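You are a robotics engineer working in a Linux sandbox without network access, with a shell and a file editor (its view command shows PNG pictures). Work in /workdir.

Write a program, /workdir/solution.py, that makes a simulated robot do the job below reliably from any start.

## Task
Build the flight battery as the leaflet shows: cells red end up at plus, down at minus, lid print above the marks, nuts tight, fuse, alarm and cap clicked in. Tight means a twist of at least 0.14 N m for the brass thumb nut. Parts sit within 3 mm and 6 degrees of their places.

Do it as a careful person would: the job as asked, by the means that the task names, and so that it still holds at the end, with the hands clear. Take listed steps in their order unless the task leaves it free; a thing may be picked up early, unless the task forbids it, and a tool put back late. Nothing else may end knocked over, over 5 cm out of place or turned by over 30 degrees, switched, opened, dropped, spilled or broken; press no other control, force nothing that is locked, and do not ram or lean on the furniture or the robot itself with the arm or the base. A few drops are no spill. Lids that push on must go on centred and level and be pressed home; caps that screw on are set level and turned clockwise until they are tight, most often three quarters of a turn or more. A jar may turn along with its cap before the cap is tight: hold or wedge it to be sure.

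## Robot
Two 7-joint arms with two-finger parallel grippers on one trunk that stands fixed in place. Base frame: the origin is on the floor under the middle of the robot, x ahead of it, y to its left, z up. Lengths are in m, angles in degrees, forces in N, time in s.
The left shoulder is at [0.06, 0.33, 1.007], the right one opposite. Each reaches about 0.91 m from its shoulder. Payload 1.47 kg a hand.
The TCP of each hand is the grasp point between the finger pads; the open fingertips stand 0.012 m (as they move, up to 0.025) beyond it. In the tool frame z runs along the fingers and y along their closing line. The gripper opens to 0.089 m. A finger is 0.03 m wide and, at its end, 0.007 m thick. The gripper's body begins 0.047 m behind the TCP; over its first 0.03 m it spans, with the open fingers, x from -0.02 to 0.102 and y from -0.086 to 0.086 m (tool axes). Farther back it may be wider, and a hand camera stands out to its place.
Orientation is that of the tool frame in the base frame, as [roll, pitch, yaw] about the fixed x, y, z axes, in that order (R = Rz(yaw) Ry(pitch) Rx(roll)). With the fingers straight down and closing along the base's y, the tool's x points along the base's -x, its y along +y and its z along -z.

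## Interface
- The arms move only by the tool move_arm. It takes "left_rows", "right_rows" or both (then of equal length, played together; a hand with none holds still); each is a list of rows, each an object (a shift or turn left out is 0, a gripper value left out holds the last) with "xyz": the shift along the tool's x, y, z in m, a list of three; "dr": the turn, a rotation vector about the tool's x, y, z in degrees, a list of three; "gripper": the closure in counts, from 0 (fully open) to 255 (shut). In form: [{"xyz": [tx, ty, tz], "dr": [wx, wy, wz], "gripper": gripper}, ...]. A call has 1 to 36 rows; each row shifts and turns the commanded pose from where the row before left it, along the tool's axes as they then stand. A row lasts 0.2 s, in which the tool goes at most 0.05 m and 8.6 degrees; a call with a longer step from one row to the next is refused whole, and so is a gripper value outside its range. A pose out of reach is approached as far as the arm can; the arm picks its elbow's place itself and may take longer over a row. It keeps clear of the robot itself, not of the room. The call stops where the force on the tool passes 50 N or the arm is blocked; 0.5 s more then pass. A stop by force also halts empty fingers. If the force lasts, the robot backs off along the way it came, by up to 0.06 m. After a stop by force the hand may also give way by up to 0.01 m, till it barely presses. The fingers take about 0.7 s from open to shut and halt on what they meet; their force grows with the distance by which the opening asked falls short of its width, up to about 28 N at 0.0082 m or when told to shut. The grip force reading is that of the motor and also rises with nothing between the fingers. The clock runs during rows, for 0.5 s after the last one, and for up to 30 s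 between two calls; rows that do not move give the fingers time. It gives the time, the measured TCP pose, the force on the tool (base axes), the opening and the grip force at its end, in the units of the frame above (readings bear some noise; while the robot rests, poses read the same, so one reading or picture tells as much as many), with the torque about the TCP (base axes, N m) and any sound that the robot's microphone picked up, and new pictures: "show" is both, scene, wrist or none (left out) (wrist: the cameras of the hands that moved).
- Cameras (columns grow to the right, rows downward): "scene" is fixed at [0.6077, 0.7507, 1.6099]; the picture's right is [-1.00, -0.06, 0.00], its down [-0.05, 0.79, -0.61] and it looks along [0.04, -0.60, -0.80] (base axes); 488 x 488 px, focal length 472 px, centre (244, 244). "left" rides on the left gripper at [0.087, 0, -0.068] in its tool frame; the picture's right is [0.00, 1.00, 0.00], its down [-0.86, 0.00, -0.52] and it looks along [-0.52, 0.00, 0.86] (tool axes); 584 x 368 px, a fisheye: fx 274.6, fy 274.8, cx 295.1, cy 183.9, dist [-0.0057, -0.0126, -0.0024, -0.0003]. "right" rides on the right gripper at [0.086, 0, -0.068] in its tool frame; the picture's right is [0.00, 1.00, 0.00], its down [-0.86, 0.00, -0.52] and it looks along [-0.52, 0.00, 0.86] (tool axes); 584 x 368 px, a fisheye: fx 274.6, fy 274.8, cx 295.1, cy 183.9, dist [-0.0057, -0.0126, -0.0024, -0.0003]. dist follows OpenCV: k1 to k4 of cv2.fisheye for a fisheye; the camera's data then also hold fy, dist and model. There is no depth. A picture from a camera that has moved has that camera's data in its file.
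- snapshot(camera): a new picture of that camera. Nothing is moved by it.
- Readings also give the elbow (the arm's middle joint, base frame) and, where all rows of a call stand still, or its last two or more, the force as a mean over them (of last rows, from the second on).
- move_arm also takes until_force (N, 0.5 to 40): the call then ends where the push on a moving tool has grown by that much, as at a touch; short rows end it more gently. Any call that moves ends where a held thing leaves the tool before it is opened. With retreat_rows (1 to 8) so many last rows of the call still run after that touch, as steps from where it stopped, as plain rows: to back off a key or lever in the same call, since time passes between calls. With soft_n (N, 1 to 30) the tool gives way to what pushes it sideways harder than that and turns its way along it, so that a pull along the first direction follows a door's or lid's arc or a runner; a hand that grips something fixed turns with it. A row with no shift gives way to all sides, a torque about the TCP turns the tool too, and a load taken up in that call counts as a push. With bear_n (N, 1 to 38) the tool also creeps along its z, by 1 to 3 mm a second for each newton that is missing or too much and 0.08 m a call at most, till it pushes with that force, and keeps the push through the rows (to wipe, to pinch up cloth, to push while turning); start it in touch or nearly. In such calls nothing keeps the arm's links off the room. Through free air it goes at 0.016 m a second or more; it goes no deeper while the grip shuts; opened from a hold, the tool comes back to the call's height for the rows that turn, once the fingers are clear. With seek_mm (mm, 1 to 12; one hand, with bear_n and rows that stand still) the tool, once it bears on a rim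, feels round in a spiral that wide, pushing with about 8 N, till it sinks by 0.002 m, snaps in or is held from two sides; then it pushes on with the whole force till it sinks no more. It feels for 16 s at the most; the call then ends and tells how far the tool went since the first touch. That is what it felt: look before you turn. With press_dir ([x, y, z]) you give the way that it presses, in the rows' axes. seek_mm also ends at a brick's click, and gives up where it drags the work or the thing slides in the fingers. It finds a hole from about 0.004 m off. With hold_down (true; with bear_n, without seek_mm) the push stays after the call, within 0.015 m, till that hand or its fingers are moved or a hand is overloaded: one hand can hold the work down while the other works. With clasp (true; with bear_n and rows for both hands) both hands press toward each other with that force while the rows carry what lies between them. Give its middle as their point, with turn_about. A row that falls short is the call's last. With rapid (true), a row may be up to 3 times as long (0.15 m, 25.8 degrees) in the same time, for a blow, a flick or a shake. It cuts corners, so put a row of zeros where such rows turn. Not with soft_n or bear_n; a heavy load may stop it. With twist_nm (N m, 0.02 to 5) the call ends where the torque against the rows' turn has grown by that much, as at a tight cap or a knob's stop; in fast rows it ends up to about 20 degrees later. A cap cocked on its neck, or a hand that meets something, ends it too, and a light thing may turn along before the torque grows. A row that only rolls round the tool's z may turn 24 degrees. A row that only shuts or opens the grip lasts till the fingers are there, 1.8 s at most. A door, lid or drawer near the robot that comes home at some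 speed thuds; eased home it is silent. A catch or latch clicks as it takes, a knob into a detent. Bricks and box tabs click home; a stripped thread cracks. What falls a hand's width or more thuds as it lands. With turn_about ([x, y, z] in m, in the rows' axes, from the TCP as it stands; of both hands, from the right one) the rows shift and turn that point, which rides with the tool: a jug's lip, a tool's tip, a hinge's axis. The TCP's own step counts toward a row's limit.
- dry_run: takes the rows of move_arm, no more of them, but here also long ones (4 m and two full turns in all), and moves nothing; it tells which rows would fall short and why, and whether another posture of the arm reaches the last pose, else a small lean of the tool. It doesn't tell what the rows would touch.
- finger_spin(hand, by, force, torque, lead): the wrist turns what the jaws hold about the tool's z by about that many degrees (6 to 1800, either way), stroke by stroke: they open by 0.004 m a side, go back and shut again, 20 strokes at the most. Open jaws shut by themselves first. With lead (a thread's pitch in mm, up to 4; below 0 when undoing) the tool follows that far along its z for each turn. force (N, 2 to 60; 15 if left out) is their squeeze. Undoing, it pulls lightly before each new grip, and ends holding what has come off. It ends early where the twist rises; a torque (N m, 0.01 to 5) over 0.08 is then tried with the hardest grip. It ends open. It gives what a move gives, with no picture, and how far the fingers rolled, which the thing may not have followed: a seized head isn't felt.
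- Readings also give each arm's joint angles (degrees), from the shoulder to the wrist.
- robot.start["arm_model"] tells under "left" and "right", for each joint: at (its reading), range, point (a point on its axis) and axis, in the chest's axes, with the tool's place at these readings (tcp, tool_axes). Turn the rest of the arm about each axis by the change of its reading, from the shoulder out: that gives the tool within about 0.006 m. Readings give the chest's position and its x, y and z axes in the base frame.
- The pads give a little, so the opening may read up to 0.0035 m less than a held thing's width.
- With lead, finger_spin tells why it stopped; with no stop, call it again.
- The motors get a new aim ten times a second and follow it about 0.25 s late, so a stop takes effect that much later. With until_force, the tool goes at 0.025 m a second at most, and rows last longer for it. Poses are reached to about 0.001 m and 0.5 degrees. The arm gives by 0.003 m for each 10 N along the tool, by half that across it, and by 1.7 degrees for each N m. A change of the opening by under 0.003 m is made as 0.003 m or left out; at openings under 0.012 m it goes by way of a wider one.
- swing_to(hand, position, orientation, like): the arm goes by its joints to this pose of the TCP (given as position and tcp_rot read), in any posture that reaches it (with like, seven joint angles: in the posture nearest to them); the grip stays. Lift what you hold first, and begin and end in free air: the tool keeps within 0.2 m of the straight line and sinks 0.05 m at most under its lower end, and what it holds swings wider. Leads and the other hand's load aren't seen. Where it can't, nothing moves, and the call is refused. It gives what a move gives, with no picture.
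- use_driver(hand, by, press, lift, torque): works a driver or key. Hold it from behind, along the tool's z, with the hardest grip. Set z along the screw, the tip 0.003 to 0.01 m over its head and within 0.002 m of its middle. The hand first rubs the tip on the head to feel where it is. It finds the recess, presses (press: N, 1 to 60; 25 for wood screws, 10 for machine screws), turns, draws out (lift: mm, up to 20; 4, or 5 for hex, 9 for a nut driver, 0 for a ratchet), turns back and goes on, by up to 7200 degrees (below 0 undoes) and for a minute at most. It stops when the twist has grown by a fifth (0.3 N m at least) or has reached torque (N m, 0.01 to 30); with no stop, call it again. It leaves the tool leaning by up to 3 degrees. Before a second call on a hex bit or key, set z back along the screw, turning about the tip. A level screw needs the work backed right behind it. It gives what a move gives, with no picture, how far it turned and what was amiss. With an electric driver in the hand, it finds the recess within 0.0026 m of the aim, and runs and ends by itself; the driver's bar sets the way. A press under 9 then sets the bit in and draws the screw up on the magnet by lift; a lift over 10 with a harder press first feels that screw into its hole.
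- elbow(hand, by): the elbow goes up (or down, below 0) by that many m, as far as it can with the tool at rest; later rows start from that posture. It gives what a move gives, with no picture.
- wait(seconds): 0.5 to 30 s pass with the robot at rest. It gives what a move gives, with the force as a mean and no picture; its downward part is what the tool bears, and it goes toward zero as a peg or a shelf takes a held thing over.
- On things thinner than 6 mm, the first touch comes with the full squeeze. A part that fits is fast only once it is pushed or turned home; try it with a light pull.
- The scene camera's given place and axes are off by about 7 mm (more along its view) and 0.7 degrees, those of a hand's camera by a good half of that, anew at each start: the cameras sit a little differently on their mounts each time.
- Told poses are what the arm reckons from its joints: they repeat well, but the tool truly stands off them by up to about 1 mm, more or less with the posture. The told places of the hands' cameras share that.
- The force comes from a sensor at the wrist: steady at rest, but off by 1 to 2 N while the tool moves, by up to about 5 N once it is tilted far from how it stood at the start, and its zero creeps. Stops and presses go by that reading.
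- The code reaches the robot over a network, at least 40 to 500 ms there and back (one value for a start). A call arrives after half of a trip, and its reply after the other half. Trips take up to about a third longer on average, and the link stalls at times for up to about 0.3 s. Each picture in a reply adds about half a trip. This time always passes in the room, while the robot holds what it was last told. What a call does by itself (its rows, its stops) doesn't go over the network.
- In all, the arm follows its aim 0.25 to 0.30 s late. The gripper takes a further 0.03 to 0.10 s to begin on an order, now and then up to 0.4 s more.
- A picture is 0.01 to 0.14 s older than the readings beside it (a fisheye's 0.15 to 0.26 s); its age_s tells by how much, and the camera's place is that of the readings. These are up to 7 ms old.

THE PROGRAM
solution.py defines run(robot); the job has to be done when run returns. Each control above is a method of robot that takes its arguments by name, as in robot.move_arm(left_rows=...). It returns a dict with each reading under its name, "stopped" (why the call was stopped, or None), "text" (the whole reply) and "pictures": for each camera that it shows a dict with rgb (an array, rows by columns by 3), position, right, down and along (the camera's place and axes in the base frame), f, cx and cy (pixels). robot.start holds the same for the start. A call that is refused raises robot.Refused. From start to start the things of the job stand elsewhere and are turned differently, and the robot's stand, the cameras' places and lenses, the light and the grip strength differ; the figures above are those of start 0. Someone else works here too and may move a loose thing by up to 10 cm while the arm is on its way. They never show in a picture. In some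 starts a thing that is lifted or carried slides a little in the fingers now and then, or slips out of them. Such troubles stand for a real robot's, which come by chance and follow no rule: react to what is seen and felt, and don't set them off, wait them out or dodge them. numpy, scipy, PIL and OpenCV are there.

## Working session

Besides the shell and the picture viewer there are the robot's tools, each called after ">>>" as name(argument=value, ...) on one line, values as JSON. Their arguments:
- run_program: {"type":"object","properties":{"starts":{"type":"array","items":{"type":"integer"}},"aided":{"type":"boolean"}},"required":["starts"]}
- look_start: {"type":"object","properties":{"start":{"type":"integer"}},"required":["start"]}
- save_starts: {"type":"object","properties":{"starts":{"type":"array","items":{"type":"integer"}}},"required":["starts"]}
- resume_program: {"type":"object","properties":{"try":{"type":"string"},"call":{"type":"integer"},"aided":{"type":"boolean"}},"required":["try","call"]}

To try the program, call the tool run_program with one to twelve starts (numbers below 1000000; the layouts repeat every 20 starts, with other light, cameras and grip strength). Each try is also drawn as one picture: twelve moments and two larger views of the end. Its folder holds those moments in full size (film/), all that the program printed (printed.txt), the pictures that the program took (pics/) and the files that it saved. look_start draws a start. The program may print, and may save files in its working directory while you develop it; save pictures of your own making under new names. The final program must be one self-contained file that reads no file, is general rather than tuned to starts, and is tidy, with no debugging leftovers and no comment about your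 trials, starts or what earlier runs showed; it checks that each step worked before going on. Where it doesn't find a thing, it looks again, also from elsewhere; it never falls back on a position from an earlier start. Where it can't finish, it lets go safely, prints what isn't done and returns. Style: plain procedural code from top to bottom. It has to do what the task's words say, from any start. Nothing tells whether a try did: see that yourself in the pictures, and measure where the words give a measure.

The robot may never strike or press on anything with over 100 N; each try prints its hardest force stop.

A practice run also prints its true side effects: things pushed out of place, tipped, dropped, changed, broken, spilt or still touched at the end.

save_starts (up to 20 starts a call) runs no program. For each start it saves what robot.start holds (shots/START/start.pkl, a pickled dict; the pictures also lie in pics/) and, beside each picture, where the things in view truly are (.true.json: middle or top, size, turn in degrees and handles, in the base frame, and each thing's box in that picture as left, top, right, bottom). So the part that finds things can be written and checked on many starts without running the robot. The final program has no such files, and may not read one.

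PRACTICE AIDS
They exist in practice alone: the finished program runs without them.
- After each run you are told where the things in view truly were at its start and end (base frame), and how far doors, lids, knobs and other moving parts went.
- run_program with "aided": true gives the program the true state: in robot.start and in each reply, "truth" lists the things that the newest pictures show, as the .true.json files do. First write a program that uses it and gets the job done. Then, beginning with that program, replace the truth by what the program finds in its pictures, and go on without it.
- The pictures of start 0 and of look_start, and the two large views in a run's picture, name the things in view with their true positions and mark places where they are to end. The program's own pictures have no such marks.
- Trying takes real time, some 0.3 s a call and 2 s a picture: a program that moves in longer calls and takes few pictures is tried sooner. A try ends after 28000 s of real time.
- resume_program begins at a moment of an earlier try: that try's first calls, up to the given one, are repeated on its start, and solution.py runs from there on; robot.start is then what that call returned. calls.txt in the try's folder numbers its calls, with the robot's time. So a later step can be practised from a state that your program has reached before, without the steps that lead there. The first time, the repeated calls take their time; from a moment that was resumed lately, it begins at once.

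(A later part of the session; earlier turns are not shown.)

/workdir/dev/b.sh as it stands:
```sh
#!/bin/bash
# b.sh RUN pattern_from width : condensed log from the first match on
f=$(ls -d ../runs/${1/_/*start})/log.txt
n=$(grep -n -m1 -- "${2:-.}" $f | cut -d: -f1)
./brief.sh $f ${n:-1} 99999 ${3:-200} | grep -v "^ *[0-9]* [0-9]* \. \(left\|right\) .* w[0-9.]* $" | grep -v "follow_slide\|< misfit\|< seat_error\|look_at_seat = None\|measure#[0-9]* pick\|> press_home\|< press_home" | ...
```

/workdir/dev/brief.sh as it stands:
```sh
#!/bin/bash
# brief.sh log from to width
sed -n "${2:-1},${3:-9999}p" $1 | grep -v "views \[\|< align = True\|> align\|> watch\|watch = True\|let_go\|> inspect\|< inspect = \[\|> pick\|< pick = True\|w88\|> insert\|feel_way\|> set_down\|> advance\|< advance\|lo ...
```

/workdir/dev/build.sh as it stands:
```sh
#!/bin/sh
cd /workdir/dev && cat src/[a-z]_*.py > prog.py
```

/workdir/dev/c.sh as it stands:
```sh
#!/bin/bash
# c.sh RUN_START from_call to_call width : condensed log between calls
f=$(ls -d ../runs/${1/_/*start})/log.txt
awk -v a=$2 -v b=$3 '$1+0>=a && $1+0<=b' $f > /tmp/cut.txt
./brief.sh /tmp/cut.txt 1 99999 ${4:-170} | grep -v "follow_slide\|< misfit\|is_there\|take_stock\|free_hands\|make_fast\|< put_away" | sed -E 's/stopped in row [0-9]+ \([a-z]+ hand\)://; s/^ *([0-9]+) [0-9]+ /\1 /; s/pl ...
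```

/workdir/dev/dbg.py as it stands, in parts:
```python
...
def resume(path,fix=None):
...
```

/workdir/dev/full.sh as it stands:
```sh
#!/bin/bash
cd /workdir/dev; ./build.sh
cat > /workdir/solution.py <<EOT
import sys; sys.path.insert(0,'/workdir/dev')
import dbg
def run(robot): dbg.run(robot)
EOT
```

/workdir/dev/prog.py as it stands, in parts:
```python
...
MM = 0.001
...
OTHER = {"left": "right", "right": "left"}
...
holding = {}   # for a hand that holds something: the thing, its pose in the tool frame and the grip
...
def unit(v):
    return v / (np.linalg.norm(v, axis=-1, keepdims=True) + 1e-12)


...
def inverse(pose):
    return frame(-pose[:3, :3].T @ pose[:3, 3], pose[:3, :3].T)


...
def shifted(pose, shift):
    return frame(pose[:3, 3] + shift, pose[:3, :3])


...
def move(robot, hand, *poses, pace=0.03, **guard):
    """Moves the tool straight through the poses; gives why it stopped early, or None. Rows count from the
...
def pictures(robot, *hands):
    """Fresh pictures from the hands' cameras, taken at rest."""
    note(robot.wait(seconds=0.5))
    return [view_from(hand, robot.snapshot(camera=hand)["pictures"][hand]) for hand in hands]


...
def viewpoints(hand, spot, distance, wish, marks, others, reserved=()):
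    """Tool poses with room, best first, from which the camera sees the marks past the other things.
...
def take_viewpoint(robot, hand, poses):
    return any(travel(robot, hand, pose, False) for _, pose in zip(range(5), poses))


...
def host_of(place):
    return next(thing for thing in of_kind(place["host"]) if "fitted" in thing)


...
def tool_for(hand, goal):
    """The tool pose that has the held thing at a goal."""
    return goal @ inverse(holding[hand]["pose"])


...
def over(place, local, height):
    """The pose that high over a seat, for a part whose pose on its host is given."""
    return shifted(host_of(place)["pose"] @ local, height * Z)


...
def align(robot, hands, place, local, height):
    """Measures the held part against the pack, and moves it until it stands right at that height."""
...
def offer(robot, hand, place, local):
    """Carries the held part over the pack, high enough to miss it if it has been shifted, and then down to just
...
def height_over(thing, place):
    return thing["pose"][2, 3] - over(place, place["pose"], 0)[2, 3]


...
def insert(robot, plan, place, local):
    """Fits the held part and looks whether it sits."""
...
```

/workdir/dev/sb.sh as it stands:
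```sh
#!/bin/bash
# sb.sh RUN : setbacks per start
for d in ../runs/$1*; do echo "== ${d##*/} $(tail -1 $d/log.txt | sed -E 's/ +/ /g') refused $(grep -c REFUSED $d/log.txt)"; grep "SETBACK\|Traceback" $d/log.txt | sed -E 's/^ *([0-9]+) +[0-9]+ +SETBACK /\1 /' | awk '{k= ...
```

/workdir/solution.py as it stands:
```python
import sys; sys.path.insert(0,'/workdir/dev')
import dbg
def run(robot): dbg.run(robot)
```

```bash
cd /workdir/dev; tail -4 /tmp/p0.txt | cut -c1-200; sed -i 's/-plan_transfer/-plan_transfer -plan_staging/' trace.txt; ./full.sh
```

```text
   fuse(0.61,-0.29,90) STAGE r c13.7 X lean 0>0 open 5/8 @[ 0.59 -0.42] r c7.1 X lean 0>89 open 8/8 11s
   alarm(0.61,-0.14,89) r c8.4 X lean 11>77 open 3/3 5s
16 30s base [0.59 0.  ] yaw 89 r c0.8 Y lean 0>0 open 8/8
   cap(0.61,-0.33,91) STAGE r c14.3 Z lean 5>12 open 8/8 @[ 0.7  -0.03] r c8.3 X lean 0>89 open 8/3 7s
```

>>> run_program(starts=[221,225,227,229,232,238])

```text
start 221: the program ran to its end; ended at 1572 s after 966 calls; force stops 0; side effects: none; picture: runs/021_start221/film.png
truly, at the start (base frame, m): pack base middle [0.649, 0.008, 0.8], turned 58.0 degrees; blue cell middle [0.658, 0.496, 0.775], turned -27.0 degrees; blue cell middle [0.59, 0.256, 0.783], turned -85.0 degrees; blue cell middle [0.682, 0.261, 0.783], turned -160.0 degrees; blue cell middle [0.65, 0.321, 0.783], turned -85.0 degrees; blue cell middle [0.567, 0.177, 0.783], turned 26.0 degrees; blue cell middle [0.66, 0.201, 0.783], turned -85.0 degrees; side panel middle [0.746, 0.269, 0.793], turned -85.0 degrees; side panel middle [0.815, 0.275, 0.793], turned -85.0 degrees; cell grid middle [0.778, 0.007, 0.752], turned 91.0 degrees; copper link middle [0.623, -0.451, 0.748], turned 79.0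 degrees; copper link middle [0.645, -0.142, 0.756], turned 113.0 degrees; copper link middle [0.705, -0.352, 0.756], turned 118.0 degrees; pack lid middle [0.847, -0.276, 0.758], turned -99.0 degrees; brass thumb nut middle [0.525, -0.075, 0.747], turned 103.0 degrees; brass thumb nut middle [0.609, -0.28, 0.755], turned 171.0 degrees
truly, at the end (base frame, m): pack base middle [0.589, 0.016, 0.8], turned 90.0 degrees; blue cell middle [0.59, 0.003, 0.781], turned 169.0 degrees; blue cell middle [0.59, -0.022, 0.781], turned -40.0 degrees; blue cell middle [0.59, 0.053, 0.781], turned -115.0 degrees; blue cell middle [0.59, 0.028, 0.781], turned -38.0 degrees; blue cell middle [0.59, -0.047, 0.781], turned -94.0 degrees; blue cell middle [0.589, 0.077, 0.781], turned -123.0 degrees; side panel middle [0.745, 0.269, 0.793], turned -85.0 degrees; side panel middle [0.815, 0.275, 0.793], turned -85.0 degrees; cell grid middle [0.732, 0.019, 0.752], turned 103.0 degrees; copper link middle [0.623, -0.451, 0.748], turned 79.0 degrees; copper link middle [0.645, -0.142, 0.756], turned 113.0 degrees; copper link middle [0.705, -0.352, 0.756], turned 118.0 degrees; pack lid middle [0.847, -0.276, 0.758], turned -99.0 degrees; brass thumb nut middle [0.525, -0.075, 0.747], turned 103.0 degrees; brass thumb nut middle [0.609, -0.28, 0.755], turned 171.0 degrees
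Not done: the grid is not where it was. Still to fit: 1 lid, 2 panel, 1 grid, 1 fuse, 1 cap, 3 link, 2 nut, 1 alarm.

start 225: the program ran to its end; ended at 3798 s after 2464 calls; force stops 0; side effects: none; picture: runs/021_start225/film.png
truly, at the start (base frame, m): pack base middle [0.673, 0.017, 0.8], turned -33.0 degrees; blue cell middle [0.614, 0.387, 0.783], turned 55.0 degrees; blue cell middle [0.629, 0.284, 0.783], turned -79.0 degrees; blue cell middle [0.693, 0.296, 0.783], turned -79.0 degrees; blue cell middle [0.682, 0.355, 0.783], turned -79.0 degrees; blue cell middle [0.575, 0.129, 0.775], turned 134.0 degrees; blue cell middle [0.704, 0.237, 0.783], turned -79.0 degrees; side panel middle [0.782, 0.313, 0.793], turned -79.0 degrees; side panel middle [0.851, 0.327, 0.793], turned -79.0 degrees; cell grid middle [0.77, -0.272, 0.76], turned -98.0 degrees; copper link middle [0.513, -0.081, 0.748], turned 110.0 degrees; copper link middle [0.524, -0.311, 0.748], turned -90.0 degrees; copper link middle [0.628, -0.303, 0.756], turned -137.0 degrees; pack lid middle [0.902, -0.258, 0.756], turned 171.0 degrees; brass thumb nut middle [0.528, -0.235, 0.747], turned -144.0 degrees; brass thumb nut middle [0.596, -0.354, 0.755], turned -27.0 degrees
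truly, at the end (base frame, m): pack base middle [0.589, -0.02, 0.8], turned -91.0 degrees; side panel middle [0.573, -0.018, 0.791], turned 89.0 degrees; side panel middle [0.604, -0.019, 0.791], turned -91.0 degrees; cell grid middle [0.588, -0.019, 0.823], turned -91.0 degrees; pack lid middle [0.588, -0.019, 0.846], turned -91.0 degrees; brass thumb nut middle [0.587, -0.109, 0.855], turned -90.0 degrees; brass thumb nut middle [0.59, 0.069, 0.855], turned 175.0 degrees; blade fuse middle [0.552, 0.181, 0.747], turned -122.0 degrees; voltage alarm middle [0.661, -0.121, 0.752], turned 177.0 degrees; dust cap middle [0.708, -0.219, 0.754], turned 66.0 degrees
Not done: the fuse does not go in. Still to fit: 1 fuse, 1 cap, 1 alarm.

start 227: the program ran to its end; ended at 1555 s after 1049 calls; force stops 0; side effects: none; picture: runs/021_start227/film.png
truly, at the start (base frame, m): pack base middle [0.623, 0.088, 0.8], turned 177.0 degrees; blue cell middle [0.567, 0.409, 0.75], turned -94.0 degrees; blue cell middle [0.634, 0.339, 0.783], turned -96.0 degrees; blue cell middle [0.699, 0.332, 0.783], turned -96.0 degrees; blue cell middle [0.705, 0.392, 0.783], turned -96.0 degrees; blue cell middle [0.581, 0.172, 0.775], turned 56.0 degrees; blue cell middle [0.692, 0.272, 0.783], turned -96.0 degrees; side panel middle [0.789, 0.323, 0.793], turned -96.0 degrees; side panel middle [0.859, 0.316, 0.793], turned -96.0 degrees; cell grid middle [0.753, -0.211, 0.76], turned -78.0 degrees; copper link middle [0.547, -0.098, 0.745], turned 32.0 degrees; copper link middle [0.595, -0.031, 0.748], turned -4.0 degrees; copper link middle [0.573, -0.367, 0.753], turned -119.0 degrees; pack lid middle [0.817, -0.198, 0.758], turned -78.0 degrees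; brass thumb nut middle [0.51, -0.253, 0.747], turned 177.0 degrees; brass thumb nut middle [0.567, -0.313, 0.75], turned -70.0 degrees
truly, at the end (base frame, m): pack base middle [0.624, 0.04, 0.8], turned 133.0 degrees; blue cell middle [0.599, 0.067, 0.781], turned 32.0 degrees; blue cell middle [0.649, 0.012, 0.781], turned -6.0 degrees; blue cell middle [0.633, 0.031, 0.781], turned -7.0 degrees; blue cell middle [0.582, 0.086, 0.781], turned -51.0 degrees; blue cell middle [0.666, -0.006, 0.781], turned -4.0 degrees; blue cell middle [0.616, 0.049, 0.781], turned 95.0 degrees; side panel middle [0.636, 0.051, 0.791], turned 133.0 degrees; side panel middle [0.873, 0.314, 0.793], turned -96.0 degrees; cell grid middle [0.624, 0.04, 0.823], turned -47.0 degrees; copper link middle [0.59, 0.077, 0.824], turned 133.0 degrees; copper link middle [0.658, 0.003, 0.824], turned -47.0 degrees; copper link middle [0.623, 0.04, 0.824], turned -47.0 degrees; pack lid middle [0.817, -0.198, 0.758], turned -78.0 degrees; brass thumb nut middle [0.51, -0.253, 0.747], turned 177.0 degrees; brass thumb nut middle [0.567, -0.313, 0.75], turned -70.0 degrees
Not done: no grip on the panel is within reach. Still to fit: 1 lid, 1 panel, 1 fuse, 1 cap, 2 nut, 1 alarm.

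start 229: the program ran to its end; ended at 4422 s after 2395 calls; force stops 0; side effects: none; picture: runs/021_start229/film.png
truly, at the start (base frame, m): pack base middle [0.69, 0.041, 0.8], turned -136.0 degrees; blue cell middle [0.667, 0.501, 0.775], turned -67.0 degrees; blue cell middle [0.62, 0.284, 0.783], turned -80.0 degrees; blue cell middle [0.683, 0.296, 0.783], turned -80.0 degrees; blue cell middle [0.673, 0.355, 0.783], turned -80.0 degrees; blue cell middle [0.63, 0.225, 0.783], turned -80.0 degrees; blue cell middle [0.694, 0.237, 0.783], turned -80.0 degrees; side panel middle [0.773, 0.313, 0.793], turned -80.0 degrees; side panel middle [0.842, 0.325, 0.793], turned -80.0 degrees; cell grid middle [0.695, -0.291, 0.76], turned -91.0 degrees; copper link middle [0.527, 0.074, 0.748], turned -36.0 degrees; copper link middle [0.621, -0.434, 0.745], turned 2.0 degrees; copper link middle [0.766, -0.072, 0.748], turned -9.0 degrees; pack lid middle [0.76, -0.292, 0.758], turned -91.0 degrees; brass thumb nut middle [0.524, -0.052, 0.747], turned -52.0 degrees; brass thumb nut middle [0.504, -0.362, 0.755], turned 119.0 degrees
truly, at the end (base frame, m): pack base middle [0.627, -0.027, 0.8], turned -101.0 degrees; side panel middle [0.611, -0.024, 0.791], turned 79.0 degrees; side panel middle [0.643, -0.031, 0.791], turned -101.0 degrees; cell grid middle [0.626, -0.027, 0.823], turned 78.0 degrees; pack lid middle [0.626, -0.027, 0.846], turned -102.0 degrees; brass thumb nut middle [0.609, -0.114, 0.855], turned -62.0 degrees; brass thumb nut middle [0.644, 0.06, 0.855], turned -37.0 degrees; blade fuse middle [0.551, 0.121, 0.747], turned -121.0 degrees; voltage alarm middle [0.566, -0.15, 0.751], turned -28.0 degrees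; dust cap middle [0.625, -0.226, 0.754], turned 124.0 degrees; fittings board middle [0.657, -0.291, 0.748], turned -91.0 degrees
Not done: the fuse does not go in. Still to fit: 1 fuse, 1 cap, 1 alarm.

start 232: the program ran to its end; ended at 1826 s after 1145 calls; force stops 0; side effects: none; picture: runs/021_start232/film.png
truly, at the start (base frame, m): pack base middle [0.715, 0.141, 0.8], turned -4.0 degrees; blue cell middle [0.605, 0.482, 0.783], turned -74.0 degrees; blue cell middle [0.583, 0.388, 0.783], turned -106.0 degrees; blue cell middle [0.646, 0.371, 0.783], turned -106.0 degrees; blue cell middle [0.662, 0.428, 0.783], turned -106.0 degrees; blue cell middle [0.567, 0.33, 0.783], turned -106.0 degrees; blue cell middle [0.63, 0.313, 0.783], turned -106.0 degrees; side panel middle [0.733, 0.346, 0.793], turned -106.0 degrees; side panel middle [0.801, 0.327, 0.793], turned -106.0 degrees; cell grid middle [0.746, -0.128, 0.76], turned -86.0 degrees; copper link middle [0.877, -0.107, 0.748], turned -80.0 degrees; copper link middle [0.542, -0.259, 0.753], turned 27.0 degrees; copper link middle [0.553, -0.027, 0.756], turned -82.0 degrees; pack lid middle [0.811, -0.123, 0.758], turned -86.0 degrees; brass thumb nut middle [0.507, -0.034, 0.747], turned 122.0 degrees; brass thumb nut middle [0.606, -0.17, 0.755], turned -83.0 degrees
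truly, at the end (base frame, m): pack base middle [0.592, 0.089, 0.8], turned -50.0 degrees; side panel middle [0.58, 0.078, 0.791], turned -50.0 degrees; side panel middle [0.604, 0.099, 0.791], turned 130.0 degrees; cell grid middle [0.592, 0.089, 0.823], turned -50.0 degrees; pack lid middle [0.592, 0.089, 0.846], turned -50.0 degrees; brass thumb nut middle [0.649, 0.021, 0.857], turned 159.0 degrees; brass thumb nut middle [0.534, 0.157, 0.857], turned -104.0 degrees; blade fuse middle [0.599, -0.302, 0.744], turned -106.0 degrees; voltage alarm middle [0.665, -0.087, 0.755], turned -176.0 degrees; dust cap middle [0.612, -0.116, 0.754], turned -56.0 degrees; fittings board middle [0.696, -0.131, 0.748], turned -86.0 degrees; cell rack middle [0.7, 0.355, 0.755], turned -106.0 degrees
Not done: there is no clear way to the pack. Still to fit: 1 fuse, 1 cap, 1 alarm.

start 238: the program ran to its end; ended at 4277 s after 2182 calls; force stops 0; side effects: none; picture: runs/021_start238/film.png
truly, at the start (base frame, m): pack base middle [0.7, 0.149, 0.8], turned -19.0 degrees; blue cell middle [0.595, 0.479, 0.783], turned -165.0 degrees; blue cell middle [0.596, 0.376, 0.783], turned -90.0 degrees; blue cell middle [0.661, 0.376, 0.783], turned -90.0 degrees; blue cell middle [0.661, 0.436, 0.783], turned -90.0 degrees; blue cell middle [0.549, 0.195, 0.775], turned -142.0 degrees; blue cell middle [0.661, 0.316, 0.783], turned -90.0 degrees; side panel middle [0.752, 0.377, 0.793], turned -90.0 degrees; side panel middle [0.822, 0.377, 0.793], turned -90.0 degrees; cell grid middle [0.76, -0.399, 0.76], turned 101.0 degrees; copper link middle [0.601, 0.023, 0.748], turned 41.0 degrees; copper link middle [0.618, -0.088, 0.748], turned 45.0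 degrees; copper link middle [0.783, 0.019, 0.748], turned -2.0 degrees; pack lid middle [0.829, -0.265, 0.758], turned -87.0 degrees; brass thumb nut middle [0.596, -0.116, 0.747], turned 71.0 degrees; brass thumb nut middle [0.498, -0.215, 0.747], turned -90.0 degrees
truly, at the end (base frame, m): pack base middle [0.53, 0.049, 0.761], turned -130.0 degrees; side panel middle [0.537, 0.044, 0.777], turned -130.0 degrees; cell grid middle [0.512, 0.064, 0.761], turned 50.0 degrees; pack lid middle [0.494, 0.078, 0.761], turned -130.0 degrees; brass thumb nut middle [0.43, 0.015, 0.761], turned -130.0 degrees; brass thumb nut middle [0.543, 0.153, 0.761], turned -130.0 degrees; blade fuse middle [0.553, 0.119, 0.785], turned -100.0 degrees; voltage alarm middle [0.677, -0.244, 0.755], turned -161.0 degrees; dust cap middle [0.646, -0.276, 0.762], turned -87.0 degrees; cell rack middle [0.727, 0.375, 0.755], turned -89.0 degrees
Not done: the pack is not to be seen. Still to fit: 1 fuse, 1 cap, 1 alarm.
```

```bash
cd /workdir/dev; ./sb.sh 021; ./b.sh 021_225 "advance(seat(fuse" 190 | grep -v "is_there" | head -70
```

```text
== 021_start221  966 1572 END real 881 cpu 240 mem 215 refused 0
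78 pick the base slipped out of the fingers; 427 pick the cell slipped out of the fingers; 560 offer the grid slipped out of the fingers; 608 pick the grid is not where it was; 651 advance no grip on the grid is within reach; 719 inspect the grid does not stay put; 762 advance no grip on the grid is within reach; 831 inspect the grid does not stay put; 874 advance no grip on the grid is within reach x2; 964 pick the grid is not where it was
== 021_start225 2448 3798 END real 2660 cpu 289 mem 246 refused 16
315 offer the cell slipped out of the fingers; 1068 lower_in the fuse does not go in x10
== 021_start227 1047 1555 END real 877 cpu 180 mem 238 refused 2
355 offer the cell slipped out of the fingers; 702 inspect the panel is not where it was; 740 advance no grip on the panel is within reach x9
== 021_start229 2381 4421 END real 2969 cpu 309 mem 260 refused 14
315 pick the cell slipped out of the fingers; 877 spin the nut is not in its place; 1165 lower_in the fuse does not go in; 1280 insert the fuse does not sit in its place; 1454 lower_in the fuse does not go in x7
== 021_start232 1145 1826 END real 1077 cpu 188 mem 211 refused 0
958 spin there is no clear way to the pack x10
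== 021_start238 2174 4277 END real 2696 cpu 300 mem 270 refused 8
700 pick the fingers did not close on the lid; 1258 lower_in the fuse does not go in x6; 2090 find_pack the pack is not to be seen x4
967 < plan_transfer(fuse[654.5 -401.7 744.] up[-0. 1. 0.01] yaw174.9 arr [0.0,0.0] [0.0,0.0,0.038]) = plan(right c5.2 X place lean 36 open 45/45) 3s
990 measure#161 fuse 299/335 d[0.11 0.1 -1.19] r[0.2 0.7 -0.1]; lid 638/770 d[0.42 -0.27 -1.01] r[-0. -0. -0.]
994 measure#162 fuse 294/332 d[-0.18 0.06 -0.31] r[0.2 0.3 -0.1]; lid 632/768 d[-0.25 0.06 -1.03] r[-0.1 -0. -0.]
998 measure#163 fuse 276/331 d[0.21 0.09 0.1] r[0.1 -1.3 -0.1]; lid 599/735 d[0.14 -0.05 -0.97] r[-0.1 -0. 0.]
1000 . right [564.3 22.8 885.3] F [0.1,0.6,0.9] w28.8  TOUCH 
1003 . right [564.6 22.3 886.9] F [-0.2,0.3,0.5] w28.8  TOUCH 
1003 < height 0.0080 
1008 measure#164 fuse 248/321 d[-0.34 -0.04 -0.12] r[0.2 0.8 -0.3]; lid 594/734 d[-0.35 0.17 -0.84] r[-0.1 -0. 0.]
1010 . right [563.8 22.6 886.1] F [-0.3,0.5,0.5] w28.8  TOUCH 
1010 < height 0.0074 
1013 . right [564.1 22.9 885.9] F [0.1,0.6,0.8] w28.8  TOUCH 
1013 < height 0.0073 
1018 measure#165 fuse 240/322 d[0.42 0.02 0.21] r[0.2 -1. -0.4]; lid 594/733 d[0.34 0.3 -0.79] r[-0.1 -0. 0.]
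1020 . right [563.8 22.4 886.] F [0.4,0.6,0.3] w28.8  TOUCH 
1023 . right [564. 22.4 887.1] F [-0.7,0.6,0.5] w28.8  TOUCH 
1023 < height 0.0082 
1028 measure#166 fuse 243/320 d[-0.37 -0.12 -0.36] r[0.1 0.1 -0.3]; lid 580/729 d[-0.33 -0.03 -1.04] r[-0. -0. 0.]
1030 . right [564. 23.2 885.6] F [-0.4,0.7,0.5] w28.8  TOUCH 
1033 . right [564.1 22.5 886.2] F [-0.6,0.5,0.6] w28.8  TOUCH 
1033 < height 0.0073 
1038 measure#167 fuse 224/321 d[0.22 0.09 -0.17] r[0.2 0.5 -0.3]; lid 570/738 d[-0.06 0.2 -1.03] r[-0. -0. -0.]
1038 measure#168 fuse 233/322 d[1.38 0.06 0.65] r[0.3 -4.3 -0.2]; lid 574/738 d[-0.16 0.24 -1.01] r[-0. -0. -0.]
1042 measure#169 fuse 225/332 d[0.17 0.24 0.42] r[0.2 -2.9 -0.2]; lid 574/734 d[0.19 0.1 -1.07] r[-0. -0. 0.]
1042 measure#170 fuse 247/334 d[0.8 0.23 0.81] r[0.3 -3. -0.3]; lid 575/734 d[0.08 0.12 -1.05] r[-0. -0. 0.]
1044 . right [564.8 23.1 886.9] F [-0.6,0.4,0.5] w28.8  TOUCH 
1047 . right [564.4 22.8 886.3] F [-0.5,0.5,0.4] w28.8  TOUCH 
1047 < height 0.0072 
1052 measure#171 fuse 216/322 d[0.46 -0.02 -0.05] r[0.2 0.8 -0.4]; lid 590/745 d[0.05 -0.06 -0.91] r[-0. -0. -0.]
1052 measure#172 fuse 231/321 d[2.28 -0.02 2.35] r[0.2 1.1 -0.3]; lid 588/745 d[-0.19 0.03 -0.85] r[-0. -0. -0.]
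1054 . right [563.6 21.8 885.4] F [-0.3,1.2,0.1] w28.8  TOUCH 
1057 . right [563.7 24. 886.1] F [-1.1,0.8,0.7] w28.8  TOUCH 
1057 < height 0.0074 
1062 measure#173 fuse 234/321 d[-0.02 0.09 -0.06] r[0.2 -0.3 -0.2]; lid 587/737 d[0.33 -0.04 -1.1] r[-0. -0. -0.1]
1062 measure#174 fuse 169/297 d[0.14 0.16 0.93] r[0. -4.3 0.]; lid 589/741 d[0.42 -0.1 -1.15] r[-0.1 -0. -0.1]
1064 . right [563.5 22.3 885.7] F [0.6,0.4,0.0] w28.8  TOUCH 
1064 < height 0.0072 
1067 . right [564.3 22.2 885.5] F [-0.4,1.1,0.2] w28.8  TOUCH 
1068 > free_hands()
1068 > put_away(right)
1072 measure#175 fuse 142/146 d[0.28 0.05 0.13] r[-0. 1.9 0.]
1072 REFUSED swing_to it found no way there; nothing [35. 17. 5. 113. -51. 31. -100.] [22. -8. 0. 157. 28. -22. -18.]
1076 measure#176 fuse 112/120 d[-1.04 -0.2 -1.58] r[0.5 -2.6 -0.2]
1081 < put_away = None 
1083 < free_hands = None 
1083 > take_stock(0.0000)
1111 > find_pack()
1111 < find_pack = None 
1111 measure#181 take_stock tray 2223/2395 d[0.12 -0.05 -0.08] r[0. -0. -0.]; rack 517/5454 d[0.22 -0.12 -0.03] r[0. -0. 0.2]
1111 < take_stock = None 3s
1123 < plan_transfer(fuse[551.4 -209.1 743.6] up[-0. 1. -0.01] yaw-80.2 arr [0.0,0.0] [0.0,0.0,0.038]) = plan(right c5.7 X place lean 35 open 45/45) 2s
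1136 REFUSED swing_to it found no way there; nothing [21. -7. 1. 158. 21. -27. -12.] [40. 13. 0. 113. -45. 33. -105.]
1145 measure#185 fuse 283/343 d[-0.47 0.07 -1.56] r[0.1 -0.9 -0.3]; lid 640/768 d[0.46 -0.33 -1.02] r[-0.1 -0. 0.]
1149 measure#186 fuse 264/328 d[-0.1 -0.16 -0.45] r[-0. 0.1 -0.2]; lid 570/730 d[-0.09 0.08 -1.1] r[-0. -0. -0.]
1151 . right [563.2 22.8 886.] F [-0.2,0.9,0.5] w28.8  TOUCH 
1151 < height 0.0064 
1154 . right [562.6 22.9 885.7] F [-0.4,0.8,0.0] w28.8  TOUCH 
1154 < height 0.0064 
1159 measure#187 fuse 249/327 d[-0.04 0.05 0.02] r[0. -0.4 -0.3]; lid 577/731 d[-0.14 0.25 -1.] r[-0.1 -0. 0.]
1161 . right [563. 22.3 886.2] F [-0.4,0.8,0.3] w28.8  TOUCH 
1161 < height 0.0065 
1164 . right [563.5 23.3 886.] F [-0.2,0.6,0.5] w28.8  TOUCH 
1164 < height 0.0063 
1169 measure#188 fuse 261/327 d[-0.16 0.01 0.12] r[0. 0.1 -0.4]; lid 598/745 d[0.03 -0.04 -0.94] r[-0. -0. 0.]
1171 . right [563.2 22.4 886.2] F [-0.3,0.6,-0.2] w28.8  TOUCH 
1171 < height 0.0066 
1174 . right [563.7 22.3 886.5] F [-0.4,1.0,0.1] w28.8  TOUCH 
1174 < height 0.0067 
1179 measure#189 fuse 267/328 d[0.01 0.05 0.06] r[0. 0.4 -0.4]; lid 562/730 d[0.1 0.19 -0.88] r[-0. -0. -0.1]
1181 . right [563.5 23.5 885.9] F [0.2,0.8,0.3] w28.8  TOUCH 
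1181 < height 0.0064 
```

```bash
cd /workdir/dev; python3 show.py 021_225 6 55 m163 m165; ./c.sh 021_229 1240 1282 190 | grep -v is_there | tail -32
```

```text
1246 m198 fuse 211/288 d[0.31 -0.23 0.03] r[-0. 1.6 0.2]; lid 495/629 d[0.72 0.24 0.56] r[-0.1 -0. -0.2]
1250 m199 fuse 196/287 d[0.23 -0.15 0.01] r[-0.3 -0.1 0.1]; lid 461/590 d[0.1 0.4 0.56] r[-0.1 -0. -0.]
1250 m200 fuse 162/306 d[0.26 0.07 1.63] r[-1.1 -4.4 -0.1]; lid 452/625 d[0.28 0.24 0.49] r[-0.1 -0. -0.]
1252 . right [609.3 20.5 884.8] F [-1.0,0.3,0.6] w28.8  TOUCH 
1252 < height 0.0076 
1255 . right [608.9 19.6 884.1] F [-0.9,0.4,0.5] w28.8  TOUCH 
1255 < height 0.0072 
1260 m201 fuse 196/286 d[-0.14 -0.01 -0.18] r[-0.3 -0.3 0.3]; lid 470/597 d[0.13 -0.03 0.54] r[-0.1 -0. -0.]
1260 m202 fuse 106/257 d[-0.08 0.04 -0.] r[0.5 1.9 0.]; lid 462/628 d[0.64 -0.21 0.4] r[-0.1 -0. -0.1]
1262 . right [608.9 19.4 884.3] F [-0.7,0.6,0.5] w28.8  TOUCH 
1262 < height 0.0071 
1265 . right [609.5 19.9 884.] F [-1.1,0.5,0.9] w28.8  TOUCH 
1265 < height 0.0065 
1270 m203 fuse 193/286 d[-0.35 0.04 -0.12] r[0.3 2.3 -0.2]; lid 471/597 d[0.14 0.09 0.6] r[-0.1 -0. -0.]
1270 m204 fuse 90/272 d[0.53 -0.04 2.06] r[-1.3 -5.7 0.1]; lid 480/623 d[-0.02 0.06 0.6] r[-0.1 -0. -0.1]
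1272 . right [608.3 19.7 883.] F [-1.2,0.4,0.9] w28.8  TOUCH 
1272 < height 0.0064 
1275 . right [609.9 19. 881.4] F [-1.2,0.6,0.4] w28.8  TOUCH 
1275 < height 0.0049 
1276 . right [609.9 18.6 881.] F [-0.8,0.3,-0.2] w45.0 heard: thud
1280 < height 0.0049 
1280 m205 sits fuse 114/318 d[1.56 -1.27 -0.15] r[0.8 2.4 0.9]; lid 490/612 d[-0.3 -0.12 0.62] r[-0.1 -0. 0.1]
1280 sits F
1280 SETBACK insert the fuse does not sit in its place
```

View /workdir/dev/a.png

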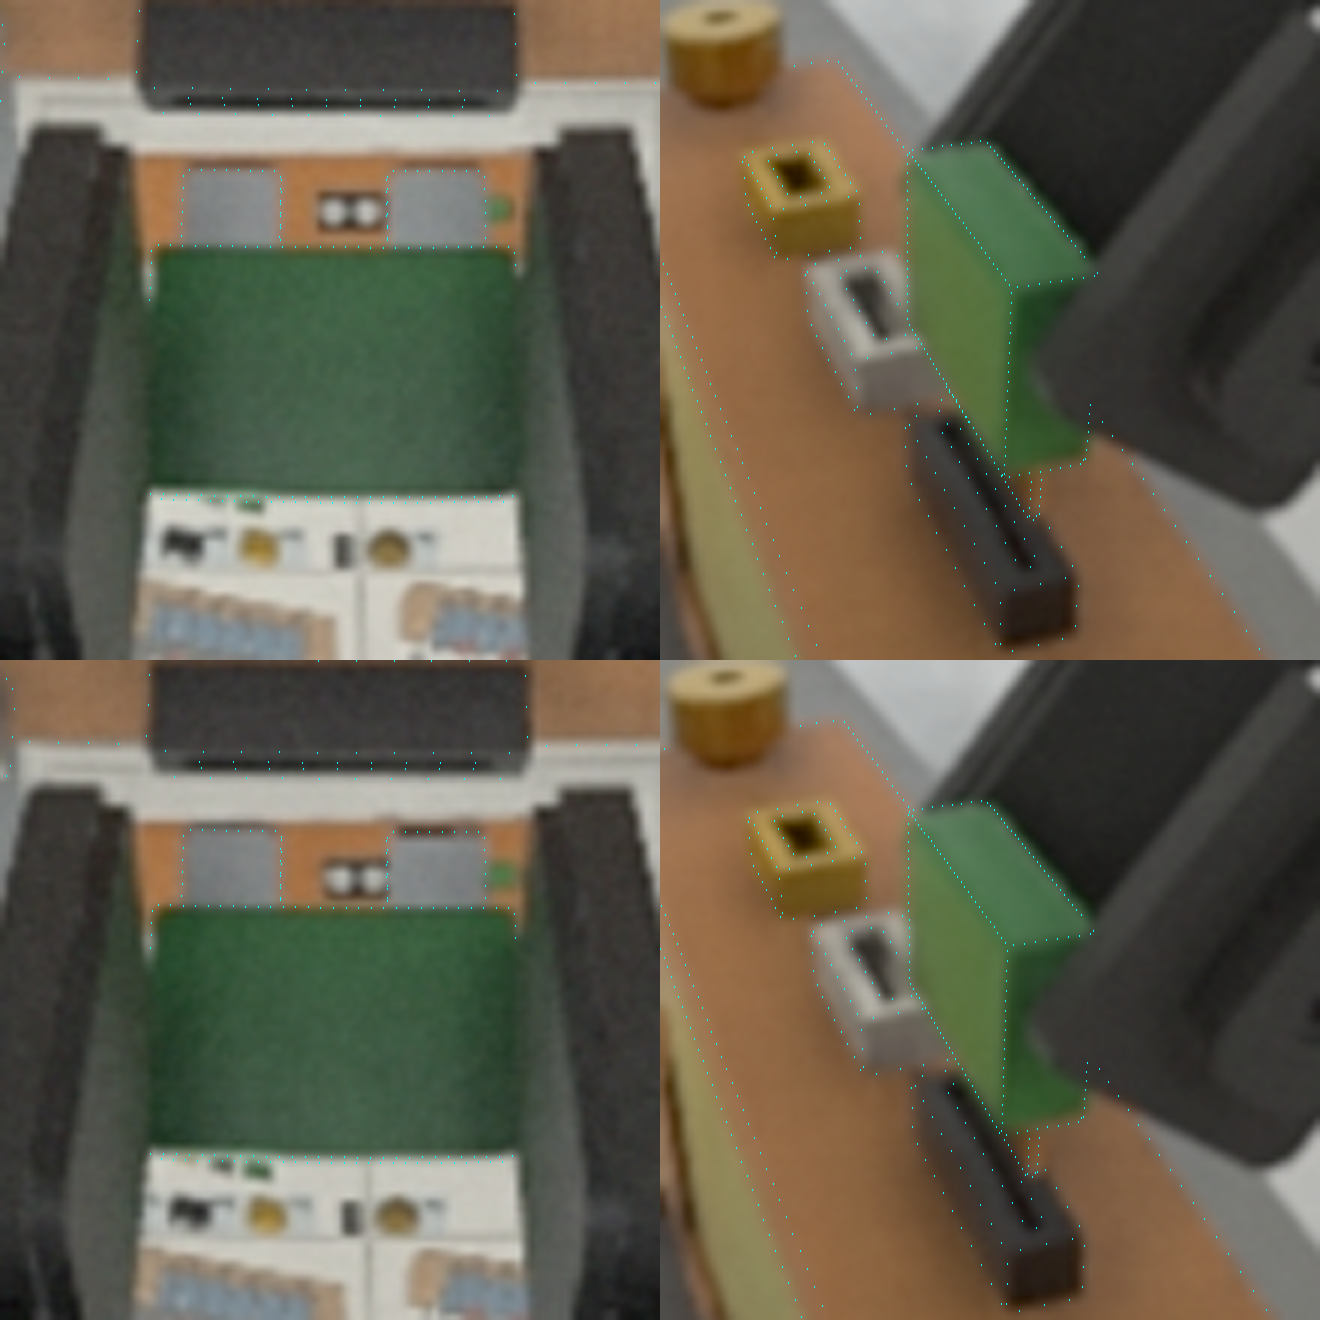

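```bash
cd /workdir/dev; for r in 019_2 019_9 019_10 019_15 018_0; do echo == $r; ./b.sh $r "advance(seat(fuse" 200 2>/dev/null | awk '/seat\(alarm/{exit} {print}' | grep "TOUCH\|height\|heard\|SETBACK\|bear\|seek\|F \[" | cut -c1-150 | head -22; done
```

```text
== 019_2
119 SETBACK offer there is no clear way to the pack
171 < height 0.0063 
172 . right [603.5 -491.5 782.7] F [-0.2,0.4,9.7] w28.8 the right tool went since the first touch: [0.001,0.0011,-0.001]
172 < height 0.0052 
172 heard None h 0.005210703677453021
176 < height 0.0064 
193 heard None over -0.018854211813592592
201 SETBACK seat_error the fuse is not to be seen in its place
273 < height 0.0049 
274 . right [619.1 -539.8 793.3] F [0.2,1.9,8.2] w14.8 the right tool went since the first touch: [0.0019,0.0,-0.0001]
274 < height 0.0013 
274 heard None h 0.0012556517745129225
278 < height 0.0024 
291 . right [616.7 -540.6 807.7] F [0.5,-0.2,0.9] w0.0  TOUCH 
292 . right [622.8 -543. 805.9] F [-7.5,1.9,35.2] w0.0 heard: snap
292 heard snap over 0.0003651099616950315
== 019_9
129 . right [558.5 -493.9 790.1] F [0.1,-0.8,0.9] w29.3  TOUCH 
129 < height 0.0066 
130 . right [556.7 -495. 787.1] F [0.3,0.0,6.8] w29.3 the right tool went since the first touch: [-0.0011,-0.0014,-0.0021]
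130 < height 0.0036 
130 heard None h 0.0036293450534663485
134 < height 0.0062 
142 SETBACK check_seat the fuse does not sit in its place
179 . right [533.8 -500.3 796.7] F [-0.7,0.1,1.4] w8.8  TOUCH 
179 < height 0.0062 
180 . right [533.4 -500.1 793.9] F [-2.0,-1.9,9.7] w8.8 the right tool went since the first touch: [-0.0007,0.0004,-0.002]
180 < height 0.0034 
180 heard None h 0.0033515611024012015
184 < height 0.0045 
192 SETBACK check_seat the fuse does not sit in its place
233 SETBACK align the alarm is not to be seen in the fingers
== 019_10
167 . right [658.6 -501. 789.8] F [-0.2,0.5,1.0] w28.8  TOUCH 
167 < height 0.0073 
168 < height 0.0072 
168 F 8 heard None h 0.00720538917813307
169 < height 0.0071 
169 F 14 heard None h 0.0071267851728650244
170 < height 0.0063 
170 F 20 heard None h 0.006318121874557159
171 < height -0.0010 
171 F 26 heard None h -0.000989696123871786
172 < height -0.0010 
172 F 32 heard None h -0.0009989262481976402
175 < height -0.0010 
181 SETBACK seat_error the fuse is not to be seen in its place
210 . swing_to left [585.2 54.1 849.4] F [-0.4,0.0,0.2] w17.9 stopped (left hand): the held thing left the tool; the commanded pose is now the measure
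210 SETBACK set_down the alarm slipped out of the fingers
== 019_15
73 . right [716.6 -378.1 880.8] F [0.2,-0.2,-0.1] w14.5  the held thing left the tool; the commanded pose is now the measured one 
73 SETBACK set_down the lid slipped out of the fingers
114 SETBACK inspect the lid is not where it was
126 SETBACK inspect the lid is not where it was
138 SETBACK inspect the lid is not where it was
== 018_0
1339 . right [588.9 40.7 884.2] F [-2.8,-0.7,1.1] w29.3  TOUCH 
1339 < height 0.0043 
1339 heard None
1342 < height 0.0042 
1343 heard None ition: [-0.0002,-0.0,1.007]|chest axes: [[1.0,0.0,0.0001],[0.0,1.0,0.0],[-0.0001,0.0,1.0]]
1346 < height 0.0043 
1347 heard None ition: [-0.0002,-0.0,1.007]|chest axes: [[1.0,0.0,0.0001],[0.0,1.0,0.0],[-0.0001,0.0,1.0]]
1350 < height 0.0042 
1351 heard None ition: [-0.0002,-0.0,1.007]|chest axes: [[1.0,0.0,0.0002],[0.0,1.0,0.0],[-0.0002,0.0,1.0]]
1354 < height 0.0042 
1355 heard None ition: [-0.0002,-0.0,1.007]|chest axes: [[1.0,0.0,0.0001],[0.0,1.0,0.0],[-0.0001,0.0,1.0]]
1358 < height 0.0041 
1359 heard None ition: [-0.0003,-0.0,1.007]|chest axes: [[1.0,0.0,0.0002],[0.0,1.0,0.0],[-0.0002,0.0,1.0]]
1362 < height 0.0042 
1363 heard None ition: [-0.0003,-0.0,1.007]|chest axes: [[1.0,0.0,0.0002],[0.0,1.0,0.0],[-0.0002,0.0,1.0]]
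```

```bash
cd /workdir/dev; ls ../runs/021_start225/state09*.pkl ../runs/021_start225/state10*.pkl; cat > x2.py <<'E'
import dbg, prog as P, numpy as np
from prog import *
log=dbg.log
def fix(robot,s):
    plan,place,local=s['args']; hand=plan['hand']; other=OTHER[hand]; thing=holding[hand]['thing']
    hands=P.offer(robot,hand,place,local); P.align(robot,hands,place,local,0.013)
    host=host_of(place)['pose']; stand=tool_for(hand,over(place,local,0.011))
    def touch(dx,dy,f=3):
        at=shifted(stand,(host[:3,0]*dx+host[:3,1]*dy)*MM); move(robot,hand,at,pace=4*MM)
        move(robot,hand,shifted(at,-0.009*Z),pace=0.5*MM,until_force=f)
        h=height_over(thing,place)*1000; off=(inverse(host)@thing['pose'])[:2,3]*1000-place['pose'][:2,3]*1000
        log('RESULT',dx,dy,'h %.1f'%h,off); return at,h
    at,h=touch(0,0)
    spot=over(place,local,0)[:3,3]
    for d in (host[:3,0],-host[:3,0],host[:3,1],-host[:3,1]):
        for el in (0.35,):
            if take_viewpoint(robot,other,viewpoints(other,spot,0.13,lambda s:-20*s@unit(d+el*Z),spot[None]+0.002*Z+0.016*d,[])): P.pictures(robot,other)
    P.pictures(robot,hand)
    move(robot,hand,at,pace=4*MM)
    for dy in (0.4,-0.4,0.8,-0.8,1.2,-1.2,1.6,-1.6,2,-2,2.5,-2.5):
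        at,h=touch(0,dy); move(robot,hand,at,pace=4*MM)
    for dx in (0.5,-0.5,1,-1,1.5,-1.5):
        at,h=touch(dx,0); move(robot,hand,at,pace=4*MM)
    P.pictures(robot,*hands)
    return True
E
cat > /workdir/solution.py <<EOT
import sys; sys.path.insert(0,'/workdir/dev')
import dbg, x2
def run(robot): dbg.run(robot,dbg.resume('/workdir/runs/021_start225/state0979.pkl',x2.fix))
EOT
grep -n "> insert" ../runs/021_start225/log.txt | sed -n 16p | cut -c1-100;  grep "> insert" ../runs/021_start225/log.txt | grep -m1 fuse | cut -c1-100
```

```text
../runs/021_start225/state0904.pkl
../runs/021_start225/state0955.pkl
../runs/021_start225/state0980.pkl
../runs/021_start225/state1068.pkl
962: 855 1350  > insert(plan(right c0.1 Y place lean 0 open 36/36) seat(nut [89.  0. 12.]) P[89.  0.
 980 1722  > insert(plan(right c5.2 X place lean 36 open 45/45) seat(fuse [-41.   0.  20.]) P[-41.1 
```

```bash
cd /workdir; sed -i 's/state0979/state0980/' solution.py
```

```text
(no output)
```

>>> resume_program(try="021_start225", call=980)

```text
start 225: the program ran to its end; ended at 1870 s after 95 calls; force stops 0; side effects: pack fuse is still touched; picture: runs/022_start225/film.png
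truly, at the start (base frame, m): pack base middle [0.673, 0.017, 0.8], turned -33.0 degrees; blue cell middle [0.614, 0.387, 0.783], turned 55.0 degrees; blue cell middle [0.629, 0.284, 0.783], turned -79.0 degrees; blue cell middle [0.693, 0.296, 0.783], turned -79.0 degrees; blue cell middle [0.682, 0.355, 0.783], turned -79.0 degrees; blue cell middle [0.575, 0.129, 0.775], turned 134.0 degrees; blue cell middle [0.704, 0.237, 0.783], turned -79.0 degrees; side panel middle [0.782, 0.313, 0.793], turned -79.0 degrees; side panel middle [0.851, 0.327, 0.793], turned -79.0 degrees; cell grid middle [0.77, -0.272, 0.76], turned -98.0 degrees; copper link middle [0.513, -0.081, 0.748], turned 110.0 degrees; copper link middle [0.524, -0.311, 0.748], turned -90.0 degrees; copper link middle [0.628, -0.303, 0.756], turned -137.0 degrees; pack lid middle [0.902, -0.258, 0.756], turned 171.0 degrees; brass thumb nut middle [0.528, -0.235, 0.747], turned -144.0 degrees; brass thumb nut middle [0.596, -0.354, 0.755], turned -27.0 degrees
truly, at the end (base frame, m): pack base middle [0.587, -0.019, 0.8], turned -91.0 degrees; blue cell middle [0.588, 0.044, 0.781], turned -62.0 degrees; side panel middle [0.571, -0.018, 0.791], turned 89.0 degrees; cell grid middle [0.587, -0.019, 0.823], turned -91.0 degrees; pack lid middle [0.587, -0.019, 0.846], turned -91.0 degrees; brass thumb nut middle [0.586, -0.108, 0.855], turned -91.0 degrees; brass thumb nut middle [0.588, 0.07, 0.855], turned 174.0 degrees; blade fuse middle [0.587, 0.023, 0.873], turned 89.0 degrees; voltage alarm middle [0.661, -0.121, 0.752], turned 177.0 degrees; dust cap middle [0.708, -0.219, 0.754], turned 66.0 degrees; cell rack middle [0.712, 0.17, 0.755], turned -102.0 degrees; fittings board middle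 [0.721, -0.266, 0.748], turned -98.0 degrees; leaflet middle [1.051, 0.126, 0.873], turned -87.0 degrees
```

```bash
cd /workdir/dev; grep "RESULT\|views\|SETBACK\|measure#" ../runs/022_start225/log.txt | cut -c1-170; grep -h "take_stock tray" ../runs/02[01]*/log.txt | awk '{split($6,a,"/"); n=0; for(i=7;i<=NF;i++) if($i=="rack") n=i+1; split($n,b,"/"); printf "%.2f/%.2f ",a[1]/a[2],b[1]/b[2]}' | tr ' ' '\n' | awk -F/ '$1<0.6||$2<0.55' | tr '\n' ' '
```

```text
 985 1733  views [(1, 'r')]
 985 1733  measure#1 is_there lid 318/362 d[ 0.48 -0.45 -0.41] r[-0. -0. -0.]
 990 1739   views [(2, 'r'), (3, 'l')]
 990 1739   measure#2 measure_held fuse 283/333 d[ 0.18  0.06 -1.47] r[ 0.2  1.1 -0.1]; lid 626/768 d[ 0.35 -0.23 -1.  ] r[-0.  -0.  -0.1]
 994 1742  views [(4, 'r'), (5, 'l')]
 994 1742  measure#3 measure_held fuse 255/321 d[-0.22 -0.03 -0.21] r[ 0.1 -1.  -0.3]; lid 595/736 d[-0.17  0.15 -0.94] r[-0.  -0.   0.1]
 996 1746 RESULT 0 0 h 8.0 [ 0.36 -0.  ]
1000 1752 views [(6, 'l')]
1005 1758 views [(7, 'l')]
1010 1766 views [(8, 'l')]
1015 1776 views [(9, 'l')]
1017 1777 views [(10, 'r')]
1020 1782 RESULT 0 0.4 h 7.3 [-0.69  0.13]
1023 1787 RESULT 0 -0.4 h 7.0 [-0.42  0.07]
1026 1792 RESULT 0 0.8 h 7.3 [-0.    0.23]
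1029 1797 RESULT 0 -0.8 h 6.8 [-0.12  0.11]
1032 1802 RESULT 0 1.2 h 8.0 [-0.04  0.19]
1035 1807 RESULT 0 -1.2 h 6.9 [-0.16 -0.43]
1038 1812 RESULT 0 1.6 h 7.5 [0.02 1.73]
1041 1816 RESULT 0 -1.6 h 7.7 [ 0.4  -1.24]
1044 1821 RESULT 0 2 h 7.2 [-0.55  1.91]
1047 1826 RESULT 0 -2 h 7.3 [ 0.25 -1.52]
1050 1831 RESULT 0 2.5 h 7.3 [0.09 2.28]
1053 1836 RESULT 0 -2.5 h 6.8 [ 0.13 -1.97]
1056 1842 RESULT 0.5 0 h 6.7 [ 0.49 -0.72]
1059 1846 RESULT -0.5 0 h 7.9 [-0.76 -0.52]
1062 1851 RESULT 1 0 h 6.9 [ 0.66 -0.24]
1065 1857 RESULT -1 0 h 6.8 [-1.14 -0.13]
1068 1862 RESULT 1.5 0 h 6.7 [ 1.26 -0.25]
1071 1867 RESULT -1.5 0 h 6.7 [-1.18 -0.19]
1075 1869 views [(11, 'r'), (12, 'l')]
0.90/0.40 0.88/0.38 0.92/0.38 0.91/0.41 0.87/0.40 0.92/0.38 0.90/0.40 0.87/0.39 0.92/0.39 0.88/0.44 0.86/0.44 0.90/0.09 0.71/0.29 0.76/0.29 0.63/0.32 0.71/0.31 0.75/0.31 0.62/0.36 0.71/0.44 0.93/0.09 0.90/0.10 0.92/0.09 0.93/0.09 0.90/0.10 0.92/0.09 0.93/0.09 0.90/0.09 0.91/0.09 0.86/0.46 0.86/0.54 0.68/0.13 0.91/0.14 0.90/0.14 0.89/0.16 0.92/0.14 0.84/0.18 0.89/0.17 0.90/0.15 0.83/0.18 0.91/0.54 0.92/0.36 0.92/0.36 0.91/0.38 0.87/0.43 
```

```bash
cd /workdir/dev; python3 show.py 022_225 6 38 r6:fuse r7:fuse r8:fuse r9:fuse r10:fuse v10:fuse
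```

```text
(no output)
```

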